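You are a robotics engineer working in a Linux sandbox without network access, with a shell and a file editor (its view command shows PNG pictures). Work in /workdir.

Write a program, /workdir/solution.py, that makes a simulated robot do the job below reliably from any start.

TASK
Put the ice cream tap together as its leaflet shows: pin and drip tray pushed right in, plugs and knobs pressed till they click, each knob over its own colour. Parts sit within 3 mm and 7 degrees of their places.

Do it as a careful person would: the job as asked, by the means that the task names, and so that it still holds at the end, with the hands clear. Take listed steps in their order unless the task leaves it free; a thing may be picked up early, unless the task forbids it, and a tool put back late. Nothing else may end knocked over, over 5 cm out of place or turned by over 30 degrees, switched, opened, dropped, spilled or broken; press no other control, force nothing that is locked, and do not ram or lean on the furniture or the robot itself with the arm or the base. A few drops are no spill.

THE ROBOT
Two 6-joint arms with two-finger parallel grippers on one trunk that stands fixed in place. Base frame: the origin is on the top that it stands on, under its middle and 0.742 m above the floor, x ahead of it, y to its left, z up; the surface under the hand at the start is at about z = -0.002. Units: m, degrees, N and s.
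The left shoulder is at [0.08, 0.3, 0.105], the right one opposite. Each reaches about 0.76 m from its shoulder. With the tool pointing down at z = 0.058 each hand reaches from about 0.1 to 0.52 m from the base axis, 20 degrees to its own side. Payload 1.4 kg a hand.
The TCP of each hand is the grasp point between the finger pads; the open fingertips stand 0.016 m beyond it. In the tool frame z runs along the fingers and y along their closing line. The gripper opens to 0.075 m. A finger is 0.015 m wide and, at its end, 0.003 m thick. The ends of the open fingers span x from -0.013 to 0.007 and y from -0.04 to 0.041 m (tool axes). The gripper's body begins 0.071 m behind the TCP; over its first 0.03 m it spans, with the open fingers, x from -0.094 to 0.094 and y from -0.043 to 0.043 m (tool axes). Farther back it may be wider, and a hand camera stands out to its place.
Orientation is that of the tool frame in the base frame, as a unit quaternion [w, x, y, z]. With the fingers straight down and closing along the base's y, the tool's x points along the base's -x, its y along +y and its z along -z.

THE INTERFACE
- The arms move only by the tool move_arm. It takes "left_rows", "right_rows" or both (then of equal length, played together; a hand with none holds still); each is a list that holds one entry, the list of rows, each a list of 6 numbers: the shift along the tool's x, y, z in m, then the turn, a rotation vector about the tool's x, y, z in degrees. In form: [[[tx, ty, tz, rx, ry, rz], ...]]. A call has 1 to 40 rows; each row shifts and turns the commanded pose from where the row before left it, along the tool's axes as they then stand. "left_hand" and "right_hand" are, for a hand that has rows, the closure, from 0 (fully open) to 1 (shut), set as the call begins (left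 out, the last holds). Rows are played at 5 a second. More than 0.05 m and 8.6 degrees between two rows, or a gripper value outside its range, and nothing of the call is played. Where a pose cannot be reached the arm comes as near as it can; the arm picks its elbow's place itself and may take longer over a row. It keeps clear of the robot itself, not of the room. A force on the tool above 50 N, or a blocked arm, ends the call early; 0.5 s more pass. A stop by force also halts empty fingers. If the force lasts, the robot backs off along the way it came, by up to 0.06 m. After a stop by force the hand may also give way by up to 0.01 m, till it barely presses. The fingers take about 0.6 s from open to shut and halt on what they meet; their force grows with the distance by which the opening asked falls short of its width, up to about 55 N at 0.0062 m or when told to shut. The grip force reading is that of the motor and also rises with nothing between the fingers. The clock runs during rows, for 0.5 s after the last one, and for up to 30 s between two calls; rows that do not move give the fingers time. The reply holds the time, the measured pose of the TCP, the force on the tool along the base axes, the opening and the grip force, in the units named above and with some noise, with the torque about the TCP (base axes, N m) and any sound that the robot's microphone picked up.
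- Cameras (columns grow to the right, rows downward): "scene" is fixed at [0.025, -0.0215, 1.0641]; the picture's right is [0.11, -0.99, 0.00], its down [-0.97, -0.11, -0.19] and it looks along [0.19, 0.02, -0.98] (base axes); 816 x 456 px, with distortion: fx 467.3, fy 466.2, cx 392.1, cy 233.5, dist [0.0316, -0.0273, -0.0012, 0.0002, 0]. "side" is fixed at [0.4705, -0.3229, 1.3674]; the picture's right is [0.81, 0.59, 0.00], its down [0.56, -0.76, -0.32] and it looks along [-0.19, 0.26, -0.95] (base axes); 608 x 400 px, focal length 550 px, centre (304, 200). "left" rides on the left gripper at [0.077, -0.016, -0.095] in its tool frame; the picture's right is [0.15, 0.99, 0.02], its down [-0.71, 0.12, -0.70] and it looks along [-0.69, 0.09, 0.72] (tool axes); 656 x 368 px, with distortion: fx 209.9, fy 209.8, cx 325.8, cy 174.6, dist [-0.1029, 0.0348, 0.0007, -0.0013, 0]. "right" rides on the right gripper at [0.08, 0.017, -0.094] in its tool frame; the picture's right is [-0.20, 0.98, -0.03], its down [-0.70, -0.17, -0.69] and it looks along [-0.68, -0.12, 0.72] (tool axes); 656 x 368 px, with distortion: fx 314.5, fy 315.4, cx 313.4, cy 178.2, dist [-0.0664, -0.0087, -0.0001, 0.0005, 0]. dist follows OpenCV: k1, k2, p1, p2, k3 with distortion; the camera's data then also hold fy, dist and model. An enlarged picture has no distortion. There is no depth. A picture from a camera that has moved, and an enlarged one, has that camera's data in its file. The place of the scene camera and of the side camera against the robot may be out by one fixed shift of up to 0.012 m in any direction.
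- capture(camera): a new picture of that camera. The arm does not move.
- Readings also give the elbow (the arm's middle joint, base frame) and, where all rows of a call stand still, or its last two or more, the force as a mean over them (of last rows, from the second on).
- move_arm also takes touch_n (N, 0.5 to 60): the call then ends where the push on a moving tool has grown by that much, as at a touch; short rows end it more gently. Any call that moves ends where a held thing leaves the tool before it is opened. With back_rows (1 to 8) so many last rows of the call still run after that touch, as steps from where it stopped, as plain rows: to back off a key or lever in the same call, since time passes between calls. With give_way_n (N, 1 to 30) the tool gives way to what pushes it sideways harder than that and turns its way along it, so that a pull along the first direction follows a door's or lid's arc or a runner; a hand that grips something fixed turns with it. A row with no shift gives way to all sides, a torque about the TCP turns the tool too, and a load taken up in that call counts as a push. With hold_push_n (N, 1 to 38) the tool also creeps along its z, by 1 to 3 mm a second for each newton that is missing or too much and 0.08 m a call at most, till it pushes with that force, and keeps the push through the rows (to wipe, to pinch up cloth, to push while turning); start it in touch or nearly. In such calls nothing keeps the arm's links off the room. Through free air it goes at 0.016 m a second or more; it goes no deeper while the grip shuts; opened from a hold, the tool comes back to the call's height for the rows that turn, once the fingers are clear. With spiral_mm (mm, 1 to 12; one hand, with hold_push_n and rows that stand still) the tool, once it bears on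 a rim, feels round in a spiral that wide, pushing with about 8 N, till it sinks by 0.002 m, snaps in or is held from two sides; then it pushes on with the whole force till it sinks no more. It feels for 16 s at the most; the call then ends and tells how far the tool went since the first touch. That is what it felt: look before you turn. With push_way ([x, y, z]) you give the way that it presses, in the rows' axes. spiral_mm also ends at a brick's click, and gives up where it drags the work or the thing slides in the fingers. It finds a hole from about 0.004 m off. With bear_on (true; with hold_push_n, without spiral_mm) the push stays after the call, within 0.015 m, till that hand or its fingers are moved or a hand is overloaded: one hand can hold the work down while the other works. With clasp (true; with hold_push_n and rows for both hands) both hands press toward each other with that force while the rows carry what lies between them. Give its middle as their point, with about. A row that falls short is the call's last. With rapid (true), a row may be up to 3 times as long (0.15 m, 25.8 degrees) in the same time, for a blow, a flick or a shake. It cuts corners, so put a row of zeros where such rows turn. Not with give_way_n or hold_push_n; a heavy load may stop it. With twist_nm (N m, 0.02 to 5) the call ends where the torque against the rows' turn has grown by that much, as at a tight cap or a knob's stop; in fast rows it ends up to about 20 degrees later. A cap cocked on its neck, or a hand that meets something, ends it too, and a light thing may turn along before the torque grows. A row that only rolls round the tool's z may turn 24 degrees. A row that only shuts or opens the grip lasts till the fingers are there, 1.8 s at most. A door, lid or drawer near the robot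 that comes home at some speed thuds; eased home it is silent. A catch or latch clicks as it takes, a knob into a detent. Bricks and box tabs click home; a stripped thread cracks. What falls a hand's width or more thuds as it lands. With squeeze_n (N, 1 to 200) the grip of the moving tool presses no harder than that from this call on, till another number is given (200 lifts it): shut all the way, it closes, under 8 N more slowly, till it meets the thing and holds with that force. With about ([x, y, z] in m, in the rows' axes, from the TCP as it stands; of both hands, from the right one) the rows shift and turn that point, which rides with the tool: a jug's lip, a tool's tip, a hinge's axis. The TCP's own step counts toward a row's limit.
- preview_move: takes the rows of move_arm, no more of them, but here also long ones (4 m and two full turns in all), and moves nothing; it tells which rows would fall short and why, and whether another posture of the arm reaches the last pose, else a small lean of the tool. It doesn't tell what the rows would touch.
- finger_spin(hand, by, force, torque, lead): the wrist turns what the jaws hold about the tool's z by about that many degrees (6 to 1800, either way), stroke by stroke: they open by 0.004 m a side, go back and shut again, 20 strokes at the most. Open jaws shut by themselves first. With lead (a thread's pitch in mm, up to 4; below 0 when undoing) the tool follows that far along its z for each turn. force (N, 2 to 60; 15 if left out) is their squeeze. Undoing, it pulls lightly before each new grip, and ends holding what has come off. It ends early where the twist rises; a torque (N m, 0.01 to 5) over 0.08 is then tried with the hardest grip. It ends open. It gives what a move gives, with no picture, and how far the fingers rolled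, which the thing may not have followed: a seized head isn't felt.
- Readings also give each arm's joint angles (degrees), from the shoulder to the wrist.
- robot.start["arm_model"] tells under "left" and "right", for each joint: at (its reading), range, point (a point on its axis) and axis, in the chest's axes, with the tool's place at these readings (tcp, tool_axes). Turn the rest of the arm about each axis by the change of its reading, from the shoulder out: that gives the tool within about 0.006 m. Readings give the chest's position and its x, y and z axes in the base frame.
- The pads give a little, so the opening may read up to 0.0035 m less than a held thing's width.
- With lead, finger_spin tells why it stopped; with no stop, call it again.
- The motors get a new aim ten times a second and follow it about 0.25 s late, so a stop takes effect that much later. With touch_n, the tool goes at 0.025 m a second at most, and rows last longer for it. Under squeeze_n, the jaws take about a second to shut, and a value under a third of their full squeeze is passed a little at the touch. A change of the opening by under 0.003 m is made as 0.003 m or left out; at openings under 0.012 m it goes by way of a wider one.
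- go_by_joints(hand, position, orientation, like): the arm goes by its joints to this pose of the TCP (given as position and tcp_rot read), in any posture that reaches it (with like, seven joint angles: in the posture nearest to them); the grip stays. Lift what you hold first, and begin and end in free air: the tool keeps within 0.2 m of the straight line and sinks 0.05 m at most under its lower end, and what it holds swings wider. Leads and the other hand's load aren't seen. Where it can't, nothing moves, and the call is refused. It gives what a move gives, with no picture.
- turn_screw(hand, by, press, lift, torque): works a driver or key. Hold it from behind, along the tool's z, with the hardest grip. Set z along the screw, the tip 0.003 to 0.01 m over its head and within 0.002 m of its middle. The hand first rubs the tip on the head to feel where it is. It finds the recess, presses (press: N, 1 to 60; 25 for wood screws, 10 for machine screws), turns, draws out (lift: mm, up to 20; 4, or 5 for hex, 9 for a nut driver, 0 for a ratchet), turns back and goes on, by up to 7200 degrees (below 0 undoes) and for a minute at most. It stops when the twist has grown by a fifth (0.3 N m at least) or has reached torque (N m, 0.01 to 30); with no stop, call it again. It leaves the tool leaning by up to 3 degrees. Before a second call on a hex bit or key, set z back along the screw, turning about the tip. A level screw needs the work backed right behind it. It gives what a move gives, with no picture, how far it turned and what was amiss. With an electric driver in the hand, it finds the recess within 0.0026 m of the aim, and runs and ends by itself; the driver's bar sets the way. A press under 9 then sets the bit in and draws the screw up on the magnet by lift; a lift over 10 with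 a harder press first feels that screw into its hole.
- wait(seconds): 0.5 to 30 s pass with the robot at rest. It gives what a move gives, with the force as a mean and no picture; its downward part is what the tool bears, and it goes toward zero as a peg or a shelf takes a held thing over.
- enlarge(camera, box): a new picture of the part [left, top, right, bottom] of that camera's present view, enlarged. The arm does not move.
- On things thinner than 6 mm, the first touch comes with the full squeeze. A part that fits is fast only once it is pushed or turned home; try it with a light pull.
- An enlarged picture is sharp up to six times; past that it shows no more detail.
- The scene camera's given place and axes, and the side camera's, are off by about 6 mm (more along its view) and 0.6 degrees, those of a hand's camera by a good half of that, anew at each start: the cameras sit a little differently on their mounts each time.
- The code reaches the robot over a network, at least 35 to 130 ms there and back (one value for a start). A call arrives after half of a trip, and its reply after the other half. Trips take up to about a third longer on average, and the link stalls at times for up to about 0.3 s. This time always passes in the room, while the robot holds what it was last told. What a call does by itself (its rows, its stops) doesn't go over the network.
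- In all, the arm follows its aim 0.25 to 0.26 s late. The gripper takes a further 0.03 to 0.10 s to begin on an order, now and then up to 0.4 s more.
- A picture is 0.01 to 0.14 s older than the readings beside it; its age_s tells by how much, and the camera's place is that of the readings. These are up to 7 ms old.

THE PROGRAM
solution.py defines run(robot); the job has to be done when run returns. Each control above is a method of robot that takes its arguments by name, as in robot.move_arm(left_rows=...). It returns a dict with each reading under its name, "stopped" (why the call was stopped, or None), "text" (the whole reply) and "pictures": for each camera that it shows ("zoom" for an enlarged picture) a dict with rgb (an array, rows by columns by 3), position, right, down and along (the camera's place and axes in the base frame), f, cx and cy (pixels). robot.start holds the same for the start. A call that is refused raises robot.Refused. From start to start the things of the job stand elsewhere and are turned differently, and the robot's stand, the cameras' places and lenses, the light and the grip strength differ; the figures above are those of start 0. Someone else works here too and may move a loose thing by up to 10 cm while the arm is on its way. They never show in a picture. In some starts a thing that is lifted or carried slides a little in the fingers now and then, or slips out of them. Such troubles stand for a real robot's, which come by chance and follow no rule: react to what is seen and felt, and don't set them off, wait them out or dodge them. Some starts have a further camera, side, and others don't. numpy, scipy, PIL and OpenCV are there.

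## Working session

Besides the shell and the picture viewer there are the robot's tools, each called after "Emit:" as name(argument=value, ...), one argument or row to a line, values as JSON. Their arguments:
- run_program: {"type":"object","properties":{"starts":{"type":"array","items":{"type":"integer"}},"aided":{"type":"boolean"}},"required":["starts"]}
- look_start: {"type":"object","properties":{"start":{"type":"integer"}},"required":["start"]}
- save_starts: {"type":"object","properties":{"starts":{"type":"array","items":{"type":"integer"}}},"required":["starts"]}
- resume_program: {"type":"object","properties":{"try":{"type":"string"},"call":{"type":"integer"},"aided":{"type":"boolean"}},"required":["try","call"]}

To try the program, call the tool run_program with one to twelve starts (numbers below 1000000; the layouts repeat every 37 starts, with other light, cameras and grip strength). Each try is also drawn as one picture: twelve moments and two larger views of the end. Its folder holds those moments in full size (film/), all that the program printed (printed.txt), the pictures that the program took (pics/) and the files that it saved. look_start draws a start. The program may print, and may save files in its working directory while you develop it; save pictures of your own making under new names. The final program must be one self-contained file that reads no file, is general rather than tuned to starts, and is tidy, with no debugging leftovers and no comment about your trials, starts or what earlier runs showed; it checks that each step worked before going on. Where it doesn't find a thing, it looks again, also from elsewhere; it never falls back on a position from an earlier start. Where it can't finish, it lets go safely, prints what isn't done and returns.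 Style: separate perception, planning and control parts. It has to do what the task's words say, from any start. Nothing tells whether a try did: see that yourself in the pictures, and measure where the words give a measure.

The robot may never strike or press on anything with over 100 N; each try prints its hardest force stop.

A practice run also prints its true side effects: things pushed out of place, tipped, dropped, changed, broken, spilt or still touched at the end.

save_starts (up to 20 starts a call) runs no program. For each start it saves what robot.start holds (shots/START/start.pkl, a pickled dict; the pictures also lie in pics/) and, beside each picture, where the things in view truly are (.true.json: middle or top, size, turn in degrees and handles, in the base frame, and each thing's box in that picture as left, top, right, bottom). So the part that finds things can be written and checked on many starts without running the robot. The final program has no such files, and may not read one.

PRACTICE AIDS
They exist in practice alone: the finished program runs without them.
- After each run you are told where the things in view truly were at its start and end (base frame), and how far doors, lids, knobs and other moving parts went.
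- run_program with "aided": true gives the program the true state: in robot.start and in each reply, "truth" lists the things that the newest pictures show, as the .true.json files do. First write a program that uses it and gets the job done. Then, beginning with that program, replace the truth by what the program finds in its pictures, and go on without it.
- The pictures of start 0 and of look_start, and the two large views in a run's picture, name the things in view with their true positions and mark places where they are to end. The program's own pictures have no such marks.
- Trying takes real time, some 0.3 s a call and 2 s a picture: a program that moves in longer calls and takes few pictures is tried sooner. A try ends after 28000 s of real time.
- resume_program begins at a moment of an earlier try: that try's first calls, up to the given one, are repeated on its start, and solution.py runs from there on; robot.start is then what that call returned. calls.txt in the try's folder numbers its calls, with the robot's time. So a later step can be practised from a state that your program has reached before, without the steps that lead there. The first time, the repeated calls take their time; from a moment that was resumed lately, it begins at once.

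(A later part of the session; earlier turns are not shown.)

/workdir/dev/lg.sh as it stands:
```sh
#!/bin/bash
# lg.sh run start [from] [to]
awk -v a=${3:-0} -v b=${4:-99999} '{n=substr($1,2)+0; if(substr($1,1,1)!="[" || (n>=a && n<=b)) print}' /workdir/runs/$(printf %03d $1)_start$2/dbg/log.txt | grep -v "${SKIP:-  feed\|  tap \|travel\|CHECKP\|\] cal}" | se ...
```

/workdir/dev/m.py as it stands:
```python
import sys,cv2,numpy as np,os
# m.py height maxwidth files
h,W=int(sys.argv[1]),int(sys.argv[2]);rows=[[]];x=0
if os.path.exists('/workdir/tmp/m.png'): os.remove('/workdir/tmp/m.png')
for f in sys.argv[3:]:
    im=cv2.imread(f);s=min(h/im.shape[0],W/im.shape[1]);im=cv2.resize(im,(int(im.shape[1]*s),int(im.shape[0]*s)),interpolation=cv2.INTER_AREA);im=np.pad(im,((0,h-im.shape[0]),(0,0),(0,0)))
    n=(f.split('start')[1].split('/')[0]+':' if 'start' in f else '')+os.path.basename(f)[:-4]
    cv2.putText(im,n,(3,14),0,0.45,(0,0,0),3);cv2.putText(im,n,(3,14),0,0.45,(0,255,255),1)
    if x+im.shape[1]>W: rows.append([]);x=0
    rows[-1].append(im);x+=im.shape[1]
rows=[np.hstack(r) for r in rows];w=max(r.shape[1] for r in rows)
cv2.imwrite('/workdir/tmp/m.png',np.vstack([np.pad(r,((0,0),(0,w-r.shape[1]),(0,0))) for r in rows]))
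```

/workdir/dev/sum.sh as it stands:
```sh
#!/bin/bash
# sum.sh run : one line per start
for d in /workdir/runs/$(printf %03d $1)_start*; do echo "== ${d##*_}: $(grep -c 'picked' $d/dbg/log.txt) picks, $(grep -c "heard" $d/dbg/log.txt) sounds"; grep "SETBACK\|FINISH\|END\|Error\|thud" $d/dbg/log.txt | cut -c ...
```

Emit:
run_program(
  starts=[3,15,16,17,18,37,38,43,47,51,56,46],
)

```text
start 3: the program ran to its end; ended at 1741 s after 1175 calls; force stops 0; side effects: none; picture: runs/023_start3/film.png
truly, at the start (base frame, m): draw valve middle [0.18, -0.22, 0.038], turned 115.0 degrees; draw lever middle [0.314, 0.131, 0.027], turned 6.0 degrees; draw valve middle [0.277, -0.379, 0.038], turned 42.0 degrees; draw lever middle [0.15, 0.18, 0.027], turned 158.0 degrees; draw valve middle [0.323, 0.231, 0.038], turned 118.0 degrees; draw lever middle [0.421, -0.222, 0.027], turned 83.0 degrees; pivot pin middle [0.359, -0.286, 0.002], turned 160.0 degrees; drip tray middle [0.169, -0.023, 0.005], turned 81.0 degrees; lever knob middle [0.44, 0.054, 0.012], turned 56.0 degrees; lever knob middle [0.509, 0.111, 0.008], turned 129.0 degrees; lever knob middle [0.358, 0.123, 0.008], turned -44.0 degrees; bleed plug middle [0.542, 0.154, 0.005], turned 120.0 degrees; bleed plug middle [0.399, 0.21, 0.005], turned 81.0 degrees; spindle nut middle [0.4, 0.287, 0.005], turned 134.0 degrees; rinse jet middle [0.396, 0.337, 0.004], turned 116.0 degrees; sump filter middle [0.483, 0.267, 0.023], turned 59.0 degrees
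truly, at the end (base frame, m): draw valve middle [0.399, -0.083, 0.101], turned 99.0 degrees; draw lever middle [0.363, -0.131, 0.142], turned -101.0 degrees; draw valve middle [0.388, -0.137, 0.101], turned 56.0 degrees; draw lever middle [0.384, -0.023, 0.142], turned -101.0 degrees; draw valve middle [0.409, -0.029, 0.101], turned 169.0 degrees; draw lever middle [0.373, -0.077, 0.142], turned -101.0 degrees; pivot pin middle [0.364, -0.09, 0.119], turned -101.0 degrees; drip tray middle [0.358, -0.074, 0.013], turned 79.0 degrees; lever knob middle [0.377, -0.022, 0.183], turned 142.0 degrees; lever knob middle [0.366, -0.076, 0.183], turned 162.0 degrees; lever knob middle [0.356, -0.13, 0.183], turned -156.0 degrees; bleed plug middle [0.428, -0.144, 0.107], turned -165.0 degrees; bleed plug middle [0.449, -0.036, 0.107], turned 72.0 degrees; thumb nut middle [0.203, -0.43, 0.102], turned -116.0 degrees; pump cover middle [0.175, -0.485, 0.074], turned -116.0 degrees; roller retainer middle [0.181, -0.488, 0.075], turned -116.0 degrees
Setback: the cocoa knob is not where it was
Setback: the cocoa knob cannot be seated as it is held
The tap is put together.

start 15: the program ran to its end; ended at 1473 s after 979 calls; force stops 0; side effects: none; picture: runs/023_start15/film.png
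truly, at the start (base frame, m): draw valve middle [0.475, -0.106, 0.035], turned 122.0 degrees; draw lever middle [0.084, -0.171, 0.024], turned 158.0 degrees; draw valve middle [0.197, 0.14, 0.035], turned -40.0 degrees; draw lever middle [0.313, -0.305, 0.024], turned -49.0 degrees; draw valve middle [0.348, 0.123, 0.035], turned 172.0 degrees; draw lever middle [0.202, 0.307, 0.024], turned -79.0 degrees; pivot pin middle [0.349, -0.234, -0.002], turned -165.0 degrees; drip tray middle [0.212, -0.128, 0.002], turned 89.0 degrees; lever knob middle [0.442, 0.123, 0.004], turned -100.0 degrees; lever knob middle [0.37, 0.167, 0.004], turned -106.0 degrees; lever knob middle [0.195, 0.075, 0.004], turned -139.0 degrees; bleed plug middle [0.29, 0.27, 0.002], turned 146.0 degrees; bleed plug middle [0.377, 0.275, 0.002], turned 2.0 degrees; sump filter middle [0.476, 0.307, 0.022], turned 106.0 degrees; spindle nut middle [0.333, 0.33, 0.002], turned 132.0 degrees; rinse jet middle [0.446, 0.391, 0.001], turned 78.0 degrees
truly, at the end (base frame, m): draw valve middle [0.374, -0.095, 0.099], turned 100.0 degrees; draw lever middle [0.348, -0.094, 0.141], turned -92.0 degrees; draw valve middle [0.377, -0.039, 0.099], turned -84.0 degrees; draw lever middle [0.35, -0.037, 0.141], turned -92.0 degrees; draw valve middle [0.378, 0.017, 0.099], turned -129.0 degrees; draw lever middle [0.352, 0.018, 0.141], turned -92.0 degrees; pivot pin middle [0.342, -0.053, 0.117], turned -92.0 degrees; drip tray middle [0.333, -0.039, 0.01], turned 88.0 degrees; lever knob middle [0.345, 0.018, 0.182], turned 152.0 degrees; lever knob middle [0.343, -0.037, 0.182], turned 148.0 degrees; lever knob middle [0.341, -0.094, 0.182], turned 163.0 degrees; bleed plug middle [0.419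, 0.016, 0.105], turned 80.0 degrees; bleed plug middle [0.415, -0.097, 0.105], turned -86.0 degrees; thumb nut middle [0.191, -0.416, 0.095], turned -100.0 degrees; pump cover middle [0.18, -0.475, 0.068], turned -100.0 degrees; roller retainer middle [0.186, -0.477, 0.069], turned -100.0 degrees
Setback: no free way for the left arm
The tap is put together.

start 16: the program ran to its end; ended at 1454 s after 947 calls; force stops 0; side effects: none; picture: runs/023_start16/film.png
truly, at the start (base frame, m): draw valve middle [0.266, -0.206, 0.034], turned -91.0 degrees; draw lever middle [0.16, 0.126, 0.023], turned 91.0 degrees; draw valve middle [0.229, 0.081, 0.034], turned 169.0 degrees; draw lever middle [0.382, 0.096, 0.023], turned 27.0 degrees; draw valve middle [0.28, 0.213, 0.034], turned 106.0 degrees; draw lever middle [0.159, -0.229, 0.023], turned 134.0 degrees; pivot pin middle [0.299, -0.25, 0.0], turned 169.0 degrees; drip tray middle [0.151, -0.099, 0.003], turned -114.0 degrees; lever knob middle [0.294, 0.161, 0.005], turned -104.0 degrees; lever knob middle [0.246, 0.152, 0.009], turned 94.0 degrees; lever knob middle [0.379, 0.161, 0.005], turned -179.0 degrees; bleed plug middle [0.355, 0.255, 0.003], turned -95.0 degrees; bleed plug middle [0.419, 0.258, 0.003], turned -21.0 degrees; spindle nut middle [0.353, 0.342, 0.003], turned 74.0 degrees; sump filter middle [0.476, 0.355, 0.022], turned 96.0 degrees; rinse jet middle [0.391, 0.415, 0.003], turned 40.0 degrees
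truly, at the end (base frame, m): draw valve middle [0.345, -0.095, 0.091], turned -109.0 degrees; draw lever middle [0.328, -0.042, 0.129], turned -98.0 degrees; draw valve middle [0.352, -0.045, 0.091], turned 94.0 degrees; draw lever middle [0.335, 0.009, 0.129], turned -98.0 degrees; draw valve middle [0.359, 0.006, 0.091], turned 162.0 degrees; draw lever middle [0.321, -0.092, 0.129], turned -98.0 degrees; pivot pin middle [0.319, -0.054, 0.108], turned -98.0 degrees; drip tray middle [0.313, -0.04, 0.01], turned -98.0 degrees; lever knob middle [0.329, 0.01, 0.168], turned 172.0 degrees; lever knob middle [0.321, -0.041, 0.168], turned 20.0 degrees; lever knob middle [0.314, -0.091, 0.168], turned -173.0 degrees; bleed plug middle [0.395, 0.001, 0.097], turned 65.0 degrees; bleed plug middle [0.381, -0.101, 0.097], turned 75.0 degrees; thumb nut middle [0.192, -0.393, 0.095], turned -89.0 degrees; pump cover middle [0.193, -0.452, 0.069], turned -89.0 degrees; thumb nut middle [0.193, -0.511, 0.095], turned -89.0 degrees
Setback: the right arm was stopped: stopped in row 4 (right hand): the arm was blocked (forearm on something outside); the commanded pose is now the measured one
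The tap is put together.

start 17: the program ran to its end; ended at 1611 s after 1042 calls; force stops 0; side effects: none; picture: runs/023_start17/film.png
truly, at the start (base frame, m): draw valve middle [0.177, 0.011, 0.031], turned -20.0 degrees; draw lever middle [0.461, 0.008, 0.02], turned -137.0 degrees; draw valve middle [0.487, -0.309, 0.031], turned 65.0 degrees; draw lever middle [0.207, -0.331, 0.02], turned 37.0 degrees; draw valve middle [0.246, -0.121, 0.031], turned 159.0 degrees; draw lever middle [0.396, 0.041, 0.02], turned 50.0 degrees; pivot pin middle [0.359, -0.317, -0.003], turned -160.0 degrees; drip tray middle [0.111, -0.121, 0.0], turned 120.0 degrees; lever knob middle [0.357, 0.105, 0.002], turned -161.0 degrees; lever knob middle [0.444, 0.093, 0.002], turned -164.0 degrees; lever knob middle [0.329, 0.05, 0.002], turned 152.0 degrees; bleed plug middle [0.216, 0.095, 0.0], turned -74.0 degrees; bleed plug middle [0.532, 0.16, 0.0], turned -18.0 degrees; sump filter middle [0.416, 0.269, 0.021], turned 42.0 degrees; ice cream tap middle [0.36, -0.12, 0.053], turned -84.0 degrees; rinse jet middle [0.328, 0.322, 0.0], turned 130.0 degrees
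truly, at the end (base frame, m): draw valve middle [0.374, -0.119, 0.088], turned -59.0 degrees; draw lever middle [0.345, -0.071, 0.126], turned -85.0 degrees; draw valve middle [0.369, -0.068, 0.088], turned 147.0 degrees; draw lever middle [0.356, -0.172, 0.126], turned -84.0 degrees; draw valve middle [0.379, -0.169, 0.088], turned 166.0 degrees; draw lever middle [0.35, -0.121, 0.126], turned -84.0 degrees; pivot pin middle [0.345, -0.136, 0.105], turned -84.0 degrees; drip tray middle [0.335, -0.122, 0.007], turned 96.0 degrees; lever knob middle [0.338, -0.071, 0.164], turned 65.0 degrees; lever knob middle [0.344, -0.122, 0.164], turned -175.0 degrees; lever knob middle [0.349, -0.172, 0.164], turned 97.0 degrees; bleed plug middle [0.406, -0.065, 0.094], turned 66.0 degrees; bleed plug middle [0.416, -0.166, 0.094], turned -45.0 degrees; thumb nut middle [0.257, -0.503, 0.096], turned -100.0 degrees; pump cover middle [0.246, -0.563, 0.069], turned -100.0 degrees; roller retainer middle [0.252, -0.564, 0.07], turned -100.0 degrees
Setback: the cocoa knob is not where it was
The tap is put together.

start 18: the program ran to its end; ended at 1734 s after 1157 calls; force stops 0; side effects: none; picture: runs/023_start18/film.png
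truly, at the start (base frame, m): draw valve middle [0.138, 0.071, 0.036], turned -16.0 degrees; draw lever middle [0.149, 0.218, 0.025], turned -128.0 degrees; draw valve middle [0.389, -0.164, 0.036], turned -106.0 degrees; draw lever middle [0.484, -0.044, 0.025], turned 118.0 degrees; draw valve middle [0.195, 0.079, 0.036], turned 145.0 degrees; draw lever middle [0.38, 0.151, 0.025], turned 109.0 degrees; pivot pin middle [0.381, -0.224, 0.0], turned -170.0 degrees; drip tray middle [0.227, -0.044, 0.003], turned -83.0 degrees; lever knob middle [0.461, 0.132, 0.006], turned -38.0 degrees; lever knob middle [0.302, 0.156, 0.006], turned -106.0 degrees; lever knob middle [0.233, 0.156, 0.006], turned -155.0 degrees; bleed plug middle [0.376, 0.189, 0.004], turned 19.0 degrees; bleed plug middle [0.464, 0.297, 0.004], turned 51.0 degrees; sump filter middle [0.434, 0.376, 0.023], turned 66.0 degrees; pump roller middle [0.301, -0.345, 0.005], turned 101.0 degrees; spindle nut middle [0.271, 0.286, 0.003], turned 119.0 degrees
truly, at the end (base frame, m): draw valve middle [0.37, 0.037, 0.097], turned 37.0 degrees; draw lever middle [0.35, -0.019, 0.138], turned -85.0 degrees; draw valve middle [0.375, -0.017, 0.097], turned 168.0 degrees; draw lever middle [0.354, -0.073, 0.138], turned -85.0 degrees; draw valve middle [0.38, -0.071, 0.097], turned 147.0 degrees; draw lever middle [0.345, 0.035, 0.138], turned -85.0 degrees; pivot pin middle [0.344, -0.035, 0.116], turned -85.0 degrees; drip tray middle [0.334, -0.022, 0.011], turned -85.0 degrees; lever knob middle [0.338, 0.035, 0.179], turned 159.0 degrees; lever knob middle [0.343, -0.02, 0.179], turned 155.0 degrees; lever knob middle [0.347, -0.074, 0.179], turned 155.0 degrees; bleed plug middle [0.419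, -0.068, 0.104], turned 68.0 degrees; bleed plug middle [0.41, 0.04, 0.104], turned 78.0 degrees; thumb nut middle [0.219, -0.395, 0.095], turned -50.0 degrees; thumb nut middle [0.295, -0.485, 0.095], turned -50.0 degrees; pump cover middle [0.257, -0.44, 0.069], turned -50.0 degrees
Setback: the drip tray keeps slipping in the fingers
The tap is put together.

start 37: the program ran to its end; ended at 1390 s after 909 calls; force stops 0; side effects: none; picture: runs/023_start37/film.png
truly, at the start (base frame, m): draw valve middle [0.157, 0.192, 0.041], turned -23.0 degrees; draw lever middle [0.191, 0.241, 0.03], turned 77.0 degrees; draw valve middle [0.434, 0.16, 0.041], turned 148.0 degrees; draw lever middle [0.126, -0.024, 0.03], turned -4.0 degrees; draw valve middle [0.331, -0.132, 0.041], turned 38.0 degrees; draw lever middle [0.505, -0.099, 0.03], turned -20.0 degrees; pivot pin middle [0.385, -0.19, 0.005], turned -172.0 degrees; drip tray middle [0.228, 0.001, 0.008], turned -73.0 degrees; lever knob middle [0.44, 0.299, 0.015], turned 136.0 degrees; lever knob middle [0.286, 0.232, 0.011], turned 29.0 degrees; lever knob middle [0.248, 0.164, 0.011], turned 163.0 degrees; bleed plug middle [0.197, -0.158, 0.017], turned 73.0 degrees; bleed plug middle [0.37, 0.171, 0.008], turned -67.0 degrees; spindle nut middle [0.287, 0.335, 0.009], turned 130.0 degrees; sump filter middle [0.356, 0.428, 0.026], turned 149.0 degrees; pump roller middle [0.301, -0.432, 0.055], turned 138.0 degrees
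truly, at the end (base frame, m): draw valve middle [0.375, 0.074, 0.102], turned -6.0 degrees; draw lever middle [0.361, 0.015, 0.142], turned -79.0 degrees; draw valve middle [0.386, 0.02, 0.102], turned -116.0 degrees; draw lever middle [0.35, 0.068, 0.142], turned -79.0 degrees; draw valve middle [0.396, -0.033, 0.102], turned -6.0 degrees; draw lever middle [0.371, -0.038, 0.142], turned -79.0 degrees; pivot pin middle [0.356, 0.0, 0.12], turned -79.0 degrees; drip tray middle [0.345, 0.011, 0.016], turned -79.0 degrees; lever knob middle [0.343, 0.067, 0.182], turned 136.0 degrees; lever knob middle [0.354, 0.013, 0.182], turned 161.0 degrees; lever knob middle [0.364, -0.039, 0.182], turned -167.0 degrees; bleed plug middle [0.435, -0.026, 0.108], turned 88.0 degrees; bleed plug middle [0.414, 0.081, 0.108], turned 101.0 degrees; thumb nut middle [0.242, -0.41, 0.1], turned -42.0 degrees; pump cover middle [0.286, -0.449, 0.074], turned -42.0 degrees; thumb nut middle [0.33, -0.488, 0.1], turned -42.0 degrees
The tap is put together.

start 38: the program ran to its end; ended at 1686 s after 1042 calls; force stops 0; side effects: none; picture: runs/023_start38/film.png
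truly, at the start (base frame, m): draw valve middle [0.181, 0.241, 0.036], turned -163.0 degrees; draw lever middle [0.319, 0.325, 0.025], turned 22.0 degrees; draw valve middle [0.547, 0.313, 0.036], turned -54.0 degrees; draw lever middle [0.401, -0.09, 0.025], turned -33.0 degrees; draw valve middle [0.162, 0.124, 0.036], turned -24.0 degrees; draw lever middle [0.347, -0.235, 0.025], turned -171.0 degrees; pivot pin middle [0.399, -0.146, -0.001], turned -161.0 degrees; drip tray middle [0.216, 0.014, 0.002], turned -81.0 degrees; lever knob middle [0.389, 0.274, 0.005], turned -154.0 degrees; lever knob middle [0.369, 0.21, 0.009], turned 121.0 degrees; lever knob middle [0.45, 0.237, 0.005], turned 28.0 degrees; bleed plug middle [0.24, 0.357, 0.003], turned 159.0 degrees; bleed plug middle [0.24, 0.286, 0.003], turned -87.0 degrees; thumb nut middle [0.336, -0.343, 0.093], turned -107.0 degrees; sump filter middle [0.432, 0.382, 0.021], turned 118.0 degrees; worn roller middle [0.314, -0.377, 0.049], turned 73.0 degrees
truly, at the end (base frame, m): draw valve middle [0.398, 0.102, 0.098], turned -155.0 degrees; draw lever middle [0.371, 0.102, 0.139], turned -87.0 degrees; draw valve middle [0.402, -0.008, 0.098], turned 13.0 degrees; draw lever middle [0.374, 0.047, 0.139], turned -88.0 degrees; draw valve middle [0.4, 0.047, 0.098], turned 16.0 degrees; draw lever middle [0.376, -0.009, 0.139], turned -87.0 degrees; pivot pin middle [0.367, 0.03, 0.116], turned -87.0 degrees; drip tray middle [0.358, 0.044, 0.01], turned -87.0 degrees; lever knob middle [0.364, 0.101, 0.18], turned -161.0 degrees; lever knob middle [0.366, 0.046, 0.18], turned 109.0 degrees; lever knob middle [0.369, -0.01, 0.18], turned 152.0 degrees; bleed plug middle [0.442, -0.006,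 0.104], turned -68.0 degrees; bleed plug middle [0.437, 0.104, 0.104], turned 67.0 degrees; thumb nut middle [0.302, -0.455, 0.093], turned -107.0 degrees; thumb nut middle [0.336, -0.343, 0.093], turned -107.0 degrees; pump cover middle [0.319, -0.399, 0.068], turned -107.0 degrees
Setback: a part is not in sight
The tap is put together.

start 43: the program ran to its end; ended at 2098 s after 1334 calls; force stops 0; side effects: none; picture: runs/023_start43/film.png
truly, at the start (base frame, m): draw valve middle [0.315, 0.082, 0.036], turned -175.0 degrees; draw lever middle [0.547, -0.13, 0.025], turned -30.0 degrees; draw valve middle [0.213, 0.034, 0.036], turned 171.0 degrees; draw lever middle [0.295, 0.147, 0.025], turned -133.0 degrees; draw valve middle [0.31, -0.205, 0.036], turned 178.0 degrees; draw lever middle [0.394, -0.208, 0.025], turned -174.0 degrees; pivot pin middle [0.421, -0.278, 0.0], turned -163.0 degrees; drip tray middle [0.207, -0.159, 0.003], turned -90.0 degrees; lever knob middle [0.254, 0.088, 0.006], turned -118.0 degrees; lever knob middle [0.433, 0.145, 0.006], turned 118.0 degrees; lever knob middle [0.45, 0.254, 0.006], turned 49.0 degrees; bleed plug middle [0.338, 0.193, 0.004], turned -105.0 degrees; bleed plug middle [0.383, 0.22, 0.004], turned -68.0 degrees; sump filter middle [0.433, 0.359, 0.021], turned 116.0 degrees; spindle nut middle [0.317, 0.315, 0.004], turned 109.0 degrees; rinse jet middle [0.367, 0.379, 0.002], turned 95.0 degrees
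truly, at the end (base frame, m): draw valve middle [0.41, 0.003, 0.096], turned -174.0 degrees; draw lever middle [0.395, -0.055, 0.136], turned -79.0 degrees; draw valve middle [0.43, -0.103, 0.096], turned 120.0 degrees; draw lever middle [0.385, -0.002, 0.136], turned -80.0 degrees; draw valve middle [0.42, -0.05, 0.096], turned 139.0 degrees; draw lever middle [0.405, -0.108, 0.136], turned -80.0 degrees; pivot pin middle [0.39, -0.07, 0.114], turned -80.0 degrees; drip tray middle [0.379, -0.056, 0.011], turned 100.0 degrees; lever knob middle [0.378, -0.003, 0.176], turned 176.0 degrees; lever knob middle [0.388, -0.056, 0.176], turned 161.0 degrees; lever knob middle [0.398, -0.109, 0.176], turned -166.0 degrees; bleed plug middle [0.468, -0.096, 0.103], turned 77.0 degrees; bleed plug middle [0.448, 0.01, 0.103], turned -65.0 degrees; thumb nut middle [0.346, -0.437, 0.1], turned -74.0 degrees; pump cover middle [0.363, -0.497, 0.073], turned -74.0 degrees; roller retainer middle [0.369, -0.495, 0.074], turned -74.0 degrees
Setback: the plug keeps slipping in the fingers
Setback: the drip tray does not go in
The tap is put together.

start 47: the program ran to its end; ended at 1586 s after 1016 calls; force stops 0; side effects: none; picture: runs/023_start47/film.png
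truly, at the start (base frame, m): draw valve middle [0.351, 0.116, 0.035], turned -70.0 degrees; draw lever middle [0.479, 0.104, 0.024], turned -74.0 degrees; draw valve middle [0.151, -0.128, 0.035], turned 50.0 degrees; draw lever middle [0.485, -0.118, 0.024], turned 79.0 degrees; draw valve middle [0.619, 0.206, 0.035], turned 1.0 degrees; draw lever middle [0.196, -0.183, 0.024], turned 85.0 degrees; pivot pin middle [0.326, -0.288, -0.003], turned -169.0 degrees; drip tray middle [0.233, -0.064, 0.001], turned -93.0 degrees; lever knob middle [0.162, 0.005, 0.003], turned -166.0 degrees; lever knob middle [0.481, 0.031, 0.003], turned -50.0 degrees; lever knob middle [0.482, 0.172, 0.003], turned 86.0 degrees; bleed plug middle [0.27, 0.115, 0.001], turned 172.0 degrees; bleed plug middle [0.392, 0.175, 0.001], turned 153.0 degrees; sump filter middle [0.441, 0.26, 0.017], turned 121.0 degrees; rinse jet middle [0.413, 0.33, 0.0], turned 51.0 degrees; spindle nut middle [0.349, 0.307, 0.0], turned 101.0 degrees
truly, at the end (base frame, m): draw valve middle [0.384, -0.086, 0.1], turned -132.0 degrees; draw lever middle [0.362, -0.026, 0.143], turned -95.0 degrees; draw valve middle [0.378, -0.144, 0.1], turned 7.0 degrees; draw lever middle [0.357, -0.083, 0.143], turned -95.0 degrees; draw valve middle [0.389, -0.029, 0.1], turned 6.0 degrees; draw lever middle [0.351, -0.14, 0.143], turned -95.0 degrees; pivot pin middle [0.348, -0.099, 0.119], turned -95.0 degrees; drip tray middle [0.339, -0.084, 0.009], turned -95.0 degrees; lever knob middle [0.354, -0.026, 0.186], turned 130.0 degrees; lever knob middle [0.349, -0.083, 0.186], turned 134.0 degrees; lever knob middle [0.344, -0.14, 0.186], turned 145.0 degrees; bleed plug middle [0.43, -0.033, 0.107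], turned 85.0 degrees; bleed plug middle [0.42, -0.147, 0.107], turned -108.0 degrees; thumb nut middle [0.123, -0.44, 0.095], turned -50.0 degrees; thumb nut middle [0.202, -0.533, 0.095], turned -50.0 degrees; pump cover middle [0.162, -0.486, 0.068], turned -50.0 degrees
The tap is put together.

start 51: the program ran to its end; ended at 2068 s after 1254 calls; force stops 0; side effects: none; picture: runs/023_start51/film.png
truly, at the start (base frame, m): draw valve middle [0.25, 0.021, 0.038], turned 72.0 degrees; draw lever middle [0.133, 0.155, 0.027], turned -65.0 degrees; draw valve middle [0.294, -0.418, 0.038], turned 11.0 degrees; draw lever middle [0.426, 0.024, 0.027], turned -169.0 degrees; draw valve middle [0.384, -0.309, 0.038], turned 41.0 degrees; draw lever middle [0.378, 0.018, 0.027], turned 17.0 degrees; pivot pin middle [0.425, -0.361, 0.002], turned -166.0 degrees; drip tray middle [0.211, -0.13, 0.006], turned -80.0 degrees; lever knob middle [0.383, 0.102, 0.008], turned -135.0 degrees; lever knob middle [0.141, -0.027, 0.008], turned -32.0 degrees; lever knob middle [0.453, 0.11, 0.008], turned 180.0 degrees; bleed plug middle [0.295, 0.027, 0.006], turned -92.0 degrees; bleed plug middle [0.247, 0.119, 0.006], turned 126.0 degrees; rinse jet middle [0.333, 0.283, 0.005], turned 111.0 degrees; rinse jet middle [0.312, 0.246, 0.005], turned 55.0 degrees; rinse arm middle [0.311, 0.338, 0.007], turned -170.0 degrees
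truly, at the end (base frame, m): draw valve middle [0.422, -0.188, 0.097], turned 17.0 degrees; draw lever middle [0.382, -0.087, 0.137], turned -81.0 degrees; draw valve middle [0.406, -0.083, 0.097], turned 119.0 degrees; draw lever middle [0.39, -0.14, 0.137], turned -81.0 degrees; draw valve middle [0.415, -0.136, 0.097], turned 57.0 degrees; draw lever middle [0.398, -0.192, 0.137], turned -81.0 degrees; pivot pin middle [0.385, -0.156, 0.115], turned -81.0 degrees; drip tray middle [0.375, -0.142, 0.014], turned -81.0 degrees; lever knob middle [0.375, -0.088, 0.177], turned 98.0 degrees; lever knob middle [0.383, -0.141, 0.177], turned 173.0 degrees; lever knob middle [0.391, -0.193, 0.177], turned -106.0 degrees; bleed plug middle [0.445, -0.078, 0.104], turned 169.0 degrees; bleed plug middle [0.461, -0.182, 0.104], turned 70.0 degrees; thumb nut middle [0.314, -0.556, 0.101], turned -80.0 degrees; pump roller middle [0.286, -0.466, 0.008], turned 124.0 degrees; rinse arm middle [0.311, 0.338, 0.007], turned -170.0 degrees
Setback: the valve cannot be brought to its seat
Setback: the plug cannot be seated as it is held
Setback: the cocoa knob does not go in
The tap is put together.

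start 56: the program ran to its end; ended at 2543 s after 1536 calls; force stops 0; side effects: none; picture: runs/023_start56/film.png
truly, at the start (base frame, m): draw valve middle [0.52, -0.233, 0.044], turned -145.0 degrees; draw lever middle [0.248, -0.477, 0.032], turned 83.0 degrees; draw valve middle [0.351, -0.216, 0.044], turned 110.0 degrees; draw lever middle [0.382, -0.179, 0.032], turned 50.0 degrees; draw valve middle [0.41, -0.486, 0.044], turned 77.0 degrees; draw lever middle [0.527, -0.491, 0.032], turned 56.0 degrees; pivot pin middle [0.472, -0.547, 0.006], turned -174.0 degrees; drip tray middle [0.275, -0.338, 0.01], turned -86.0 degrees; lever knob middle [0.397, -0.104, 0.012], turned 12.0 degrees; lever knob middle [0.24, -0.141, 0.012], turned -71.0 degrees; lever knob middle [0.478, -0.156, 0.012], turned -131.0 degrees; bleed plug middle [0.293, -0.096, 0.01], turned -15.0 degrees; bleed plug middle [0.49, -0.106, 0.01], turned 150.0 degrees; glasswasher sump middle [0.318, 0.334, 0.072], turned -91.0 degrees; ice cream tap middle [0.426, -0.346, 0.069], turned -80.0 degrees; leaflet middle [0.567, 0.354, 0.132], turned -82.0 degrees
truly, at the end (base frame, m): draw valve middle [0.436, -0.286, 0.107], turned -152.0 degrees; draw lever middle [0.417, -0.347, 0.149], turned -82.0 degrees; draw valve middle [0.453, -0.398, 0.107], turned 158.0 degrees; draw lever middle [0.426, -0.402, 0.149], turned -82.0 degrees; draw valve middle [0.444, -0.342, 0.107], turned 49.0 degrees; draw lever middle [0.41, -0.291, 0.149], turned -82.0 degrees; pivot pin middle [0.413, -0.363, 0.126], turned -82.0 degrees; drip tray middle [0.258, -0.151, 0.01], turned 38.0 degrees; lever knob middle [0.403, -0.292, 0.191], turned 166.0 degrees;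 lever knob middle [0.41, -0.348, 0.191], turned 160.0 degrees; lever knob middle [0.419, -0.403, 0.191], turned -141.0 degrees; bleed plug middle [0.493, -0.392, 0.114], turned 96.0 degrees; bleed plug middle [0.476, -0.28, 0.114], turned 117.0 degrees; glasswasher sump middle [0.318, 0.334, 0.072], turned -91.0 degrees; ice cream tap middle [0.428, -0.344, 0.069], turned -82.0 degrees; leaflet middle [0.567, 0.354, 0.132], turned -82.0 degrees
Setback: the right arm was stopped: stopped in row 4 (right hand): the held thing left the tool; the commanded pose is now the measured one
Setback: the drip tray does not go in
Setback: the drip tray does not go in
Setback: the drip tray does not go in
Not done: drip tray

start 46: the program ran to its end; ended at 1652 s after 1051 calls; force stops 0; side effects: none; picture: runs/023_start46/film.png
truly, at the start (base frame, m): draw valve middle [0.193, 0.127, 0.039], turned -1.0 degrees; draw lever middle [0.26, -0.187, 0.028], turned 61.0 degrees; draw valve middle [0.477, 0.285, 0.039], turned -156.0 degrees; draw lever middle [0.516, -0.073, 0.028], turned -33.0 degrees; draw valve middle [0.295, 0.226, 0.039], turned 172.0 degrees; draw lever middle [0.259, 0.027, 0.028], turned 64.0 degrees; pivot pin middle [0.396, -0.213, 0.003], turned -178.0 degrees; drip tray middle [0.139, -0.038, 0.006], turned 71.0 degrees; lever knob middle [0.252, 0.191, 0.009], turned -40.0 degrees; lever knob middle [0.266, 0.102, 0.013], turned 125.0 degrees; lever knob middle [0.389, 0.202, 0.009], turned 47.0 degrees; bleed plug middle [0.231, 0.294, 0.007], turned 102.0 degrees; bleed plug middle [0.378, 0.154, 0.007], turned 165.0 degrees; thumb nut middle [0.317, -0.366, 0.097], turned -86.0 degrees; sump filter middle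 [0.4, 0.384, 0.026], turned 91.0 degrees; pump roller middle [0.344, -0.423, 0.053], turned 94.0 degrees
truly, at the end (base frame, m): draw valve middle [0.405, -0.05, 0.102], turned -102.0 degrees; draw lever middle [0.376, 0.003, 0.143], turned -88.0 degrees; draw valve middle [0.402, 0.005, 0.102], turned -131.0 degrees; draw lever middle [0.378, -0.051, 0.143], turned -88.0 degrees; draw valve middle [0.4, 0.06, 0.102], turned -165.0 degrees; draw lever middle [0.375, 0.059, 0.143], turned -88.0 degrees; pivot pin middle [0.37, -0.012, 0.12], turned -88.0 degrees; drip tray middle [0.36, 0.002, 0.014], turned 92.0 degrees; lever knob middle [0.367, 0.058, 0.184], turned 107.0 degrees; lever knob middle [0.369, 0.003, 0.184], turned 117.0 degrees; lever knob middle [0.371, -0.052, 0.184], turned 152.0 degrees; bleed plug middle [0.44, 0.061, 0.108], turned 89.0 degrees; bleed plug middle [0.444, -0.049, 0.108], turned -65.0 degrees; thumb nut middle [0.317, -0.366, 0.097], turned -86.0 degrees; thumb nut middle [0.326, -0.483, 0.097], turned -86.0 degrees; pump cover middle [0.321, -0.425, 0.071], turned -86.0 degrees
The tap is put together.
```

```bash
cd /workdir; dev/sum.sh 23 | grep -v "END\|FINISH \[\]"; wc -l tmp/moved1.txt; grep FAIL tmp/moved1.txt | wc -l;  grep FAIL tmp/moved1.txt | sed 's/^[0-9]* [^ ]* //; s/\[.*FAIL//; s/ [0-9]*s$//' | sort | uniq -c; tail -2 tmp/moved1.txt
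```

```text
== start15: 15 picks, 5 sounds
[420 645s] SETBACK no free way for the left arm
== start16: 13 picks, 5 sounds
[365 585s] SETBACK the right arm was stopped: stopped in row 4 (right hand): the arm was blocked (forearm on something outside); the commanded pose is now the measured on
== start17: 15 picks, 5 sounds
[699 1064s] SETBACK the cocoa knob is not where it was
== start18: 18 picks, 5 sounds
[1004 1477s] SETBACK the drip tray keeps slipping in the fingers
== start3: 17 picks, 5 sounds
[729 1050s] SETBACK the cocoa knob is not where it was
[798 1194s] SETBACK the cocoa knob cannot be seated as it is held
== start37: 13 picks, 5 sounds
== start38: 14 picks, 5 sounds
[177 348s] SETBACK a part is not in sight
== start43: 16 picks, 5 sounds
[353 602s] SETBACK the plug keeps slipping in the fingers
[1185 1834s] SETBACK the drip tray does not go in
== start46: 16 picks, 5 sounds
== start47: 17 picks, 5 sounds
== start51: 15 picks, 5 sounds
[161 292s] SETBACK the valve cannot be brought to its seat
[354 646s] SETBACK the plug cannot be seated as it is held
[910 1557s] SETBACK the cocoa knob does not go in
== start56: 19 picks, 5 sounds
[955 1463s] SETBACK the right arm was stopped: stopped in row 4 (right hand): the held thing left the tool; the commanded pose is now the measured one
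[1131 1799s] SETBACK the drip tray does not go in
[1324 2165s] SETBACK the drip tray does not go in
[1515 2506s] SETBACK the drip tray does not go in
[1536 2543s] FINISH ['drip tray']
1111 tmp/moved1.txt
6
      1 lever  no way True
      4 plug  the plug cannot be brought to its seat
      1 valve  the valve cannot be brought to its seat
1110 021_start1/dbg/0909 pin [ 0.355 -0.119]  3.1 ok 1s
1111 022_start2/dbg/0486 lever [ 0.423 -0.206]  4.2 ok 3s
```

```bash
cd /workdir && grep FAIL tmp/moved1.txt; W=130 SKIP='  tap \|settled' dev/lg.sh 23 56 1005 1075; ls runs/023_start56/dbg | grep "10[0-9][0-9]_held.jpg" | tr '\n' ' '
```

```text
158 022_start3/dbg/0434 plug [0.718 0.147] rescue [] FAIL the plug cannot be brought to its seat 2s
556 022_start13/dbg/0559 lever [ 0.059 -0.152]  4.2 FAIL no way True 1s
854 022_start3/dbg/0434 plug [0.713 0.11 ] rescue [] FAIL the plug cannot be brought to its seat 3s
945 022_start3/dbg/0289 plug [0.642 0.173] rescue [] FAIL the plug cannot be brought to its seat 3s
946 022_start3/dbg/0434 plug [0.701 0.133] rescue [] FAIL the plug cannot be brought to its seat 3s
1087 022_start8/dbg/0113 valve [0.122 0.279] rescue [] FAIL the valve cannot be brought to its seat 2s
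[1006 1573s] travel left [0, 1, 0] [25. -25. 0. 75. 0. 0.] lack [0. -0.2 0.2 0.6 -0.3 -0.6]
[1007 1578s] travel right [0, 1, 0] [-23. 13. -19. 78. 25. 107.] lack [0.3 0.7 -0.6 0.7 0.5 0.6]
[1009 1584s] travel right [0, 1, 0] [-25. -25. 0. 75. -0. -0.] lack [0.2 -0.2 0.3 -0.3 -0.5 -0.2]
[1009 1584s] cal [0.43 -0.355 -0.001 0.142 1.02 ] [-0.7 0. 0.3 -0.4 -0.1 -0.6 0.4 -0.3 -0.2 -0.1 0.2 -0.2 0. 0.3 0.1 0.3 0.9 0.1 -
[1009 1584s] stock [('valve', 0.75), ('valve', 0.73), ('valve', 0.7), ('plug', 0.76), ('plug', 0.73), ('vanil', 0.6), ('berry', 0.
[1010 1598s] travel right [0, 1, 0] [-19. -21. 29. 62. 6. -4.] lack [0.7 0.3 0.6 -0.1 0.1 -0.2]
[1012 1603s] travel right [0, 1, 0] [-31. -11. 22. 72. 20. -109.] lack [-0.2 0.2 -0.5 0.7 0.4 -0.3]
[1013 1603s] recognise drip tray 0.44 1.0 [0.321 -0.368 0.01 ] None
[1013 1603s] CHECKPOINT real 1954 cpu 187 pics 229
[1013 1603s] transfer drip tray [-43. 0. 8.] right 2.1 lean -10 None
[1015 1609s] travel right [0, 1, 1] [-5. -10. 27. 71. 1. -102.] lack [-0.2 -0. -0.2 -0.5 0.2 0. ]
[1016 1609s] recognise drip tray 0.75 1.0 [0.322 -0.365 0.007] (0.6, ([0.5, 2.2, -2.4, -0.2, -0.1, -180. ]))
[1018 1612s] feed 12.0 reached 13.0 push -1.2 behind -0.1 [0.5 0. 0.1 0.1 -0. 0.2]
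[1019 1614s] feed 24.0 reached 23.3 push -0.3 behind 0.1 [0.7 -1.2 0.1 0.2 0.2 0. ]
[1020 1615s] feed 34.0 reached 33.7 push 0.9 behind 0.2 [0.4 -0.3 0.1 0.1 0. 0.1]
[1021 1616s] feed 40.0 reached 38.7 push 2.3 behind 1.1 [0.1 0.5 0. -0.1 0. 0. ]
[1023 1619s] picked drip tray miss 1.2 width 2.4
[1026 1622s] held 0.68 66 [6.1 -0.1 -3.5 0.4 -0.6 -0.3] [-51. -25. 99. 39. -111. -82. -88.]
[1029 1628s] travel right [7, 7, 2] [2. -7. 43. 51. -11. -95.] lack [0.3 0. 0. -0.2 0.1 0.2]
[1030 1634s] travel left [0, 1, 0] [-49. 24. -11. 41. -21. 54.] lack [-0.3 0.9 -1.1 0.1 -0.3 0.4]
[1032 1634s] held 0.56 116 [1.6 0. -1. 0.1 -1.3 0.1] [115. 117. 109. 12. 10. -56. -19.]
[1032 1634s] offset [65.104 9.201 1.337]
[1042 1645s] held 0.49 116 [0.3 0.1 -0.1 0.1 -0.2 0.1] [75. 80. 79. 34. -154. -111. -68.]
[1042 1645s] offset [54.362 2.175 0.268]
[1044 1650s] feed 2.0 reached 1.3 push 2.3 behind 1.9 [0.2 -0. 0.3 -0.1 -0.1 0.1]
[1045 1651s] feed 4.1 reached 2.8 push 5.4 behind 3.2 [0.4 -0. 0.1 0. 0. 0.1]
[1047 1657s] feed 6.1 reached 1.4 push 4.5 behind 6.7 STIR [-0.7 0. -1.6 -0.8 -0.1 0. ]
[1048 1658s] feed 8.7 reached 3.0 push 2.7 behind 4.3 [0.5 -0. -0. -0.3 -0. 0.1]
[1050 1665s] feed 12.8 reached 4.6 push 6.4 behind 7.4 STIR [-0.2 0. -0.3 -0.2 -0. 0.5]
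[1051 1666s] feed 12.8 reached 5.9 push 7.8 behind 9.0 [0.4 0. -0.5 -0.2 -0. -0.1]
[1054 1667s] held 0.47 115 [-0.1 0.2 -0.1 -0. 0.1 -0.1] [70. 73. 71. -143. -115. 36. 31.]
[1054 1667s] offset [53.94 2.548 1.257]
[1057 1670s] held 0.49 116 [-0.1 0.1 0.2 0. 0. -0.1] [82. 85. 85. -10. -91. -131. 29.]
[1057 1670s] offset [55.847 2.194 1.13 ]
[1060 1674s] held 0.46 116 [0.1 -0. 0.1 -0. 0. -0. ] [65. 68. 68. -9. 30. -144. 29.]
[1060 1674s] offset [52.518 1.623 0.525]
[1061 1677s] feed 2.0 reached 0.4 push 4.5 behind 1.3 [0.1 -0. 0.7 -0. 0.2 -0.1]
[1062 1678s] feed 4.1 reached 1.5 push 5.7 behind 2.1 [0.1 0. -0.1 -0.3 0. -0.1]
[1064 1685s] feed 6.1 reached 0.1 push 5.0 behind 5.4 STIR [-0.3 0. -1. -1. -0.2 0.5]
[1065 1686s] feed 8.7 reached 2.7 push 0.3 behind 5.5 [-0.1 0. -0.2 -0.2 -0.1 -0.1]
[1067 1692s] feed 12.8 reached 2.6 push 6.7 behind 10.8 STIR [-0.9 0. -0.6 -0.3 0.1 0.7]
[1069 1699s] feed 12.8 reached 3.2 push 7.0 behind 13.1 STIR [0.1 0. -0.6 -0.6 -0.1 -0.2]
[1072 1700s] held 0.46 116 [0.1 0.1 -0.1 0. -0.1 -0. ] [68. 72. 72. -122. 36. -124. 29.]
[1072 1700s] offset [54.087 2.374 1.182]
[1075 1704s] held 0.48 117 [-0. 0. 0.2 0. 0.1 -0. ] [77. 78. 78. -135. -107. 26. -70.]
[1075 1704s] offset [56.578 1.843 1.31 ]
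1026_held.jpg 1032_held.jpg 1042_held.jpg 1054_held.jpg 1057_held.jpg 1060_held.jpg 1072_held.jpg 1075_held.jpg 1078_held.jpg 1091_held.jpg 1094_held.jpg 1097_held.jpg 
```

```bash
cd /workdir && W=130 SKIP='  tap \|settled\|feed' dev/lg.sh 23 56 905 956; ls runs/023_start56/film; python3 dev/m.py 440 1500 runs/023_start56/dbg/{1026,1054}_held.jpg runs/023_start56/film/09*
```

```text
[911 1400s] held 0.62 65 [0.2 0. -0.3 0. -0.1 -0.1] [118. 119.]
[911 1400s] offset [0.927 0.199 0.37 ]
[918 1408s] seated 0.61 81 [0.692 0.358 0.421]
[918 1408s] CHECKPOINT real 1805 cpu 163 pics 201
[921 1416s] travel right [3, 1, 1] [-1. 5. -18. 76. 6. -9.] lack [-0. -1.2 1.2 -1.2 0.3 0.1]
[922 1418s] travel left [0, 1, 0] [-57. 14. -14. 35. -3. 84.] lack [-0.6 -0.4 0.7 -0.7 1. -0.6]
[924 1418s] seated 0.71 88 [1.048 0.723 0.262]
[931 1427s] press 6.0 [1. -0.9 4.3] [1. -0.7 -7.2] [0.2 0. -0. ]
[932 1428s] press 12.0 [3.7 -0.1 12.8] [-0.3 -0.7 -8.6] [0.3 0.5 -0. ]
[933 1430s] press 18.0 [1.8 0.8 17.9] [-1.2 -0.9 -10.1] [0.4 0.8 -0. ]
[934 1431s] !! move_arm {'heard': 'snap'}
[934 1431s] press 24.0 [5.2 0.5 24.1] [-2.1 -1.6 -14.4] [0.4 1.6 0. ]
[939 1436s] seated 0.69 87 [-0.204 1.126 0.064]
[939 1436s] CHECKPOINT real 1838 cpu 165 pics 205
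[939 1436s] transfer drip tray [-43. 0. 8.] right 0.6 lean 0 None
[942 1444s] travel right [1, 2, 1] [-6. -22. 34. 74. -9. 82.] lack [-0.1 0.1 -0. -0.8 0.1 -0.7]
[943 1444s] recognise drip tray 0.84 1.0 [0.262 -0.347 0.01 ] (0.61, ([2.6, -0.4, 2.2, 0.2, 0.2, 179.9]))
[949 1453s] picked drip tray miss 1.2 width 2.0
[952 1456s] held 0.78 68 [0.2 0. -0.5 -0.2 -0.4 0.1] [112. 131.]
[955 1463s] !! move_arm {'stopped': 'stopped in row 4 (right hand): the held thing left the tool; the commanded pose is now the me
[955 1463s] SETBACK the right arm was stopped: stopped in row 4 (right hand): the held thing left the tool; the commanded pose is 
00_0s.png
01_51s.png
02_106s.png
03_235s.png
04_370s.png
05_583s.png
06_844s.png
07_1048s.png
08_1299s.png
09_1692s.png
10_2086s.png
11_2543s.png
```

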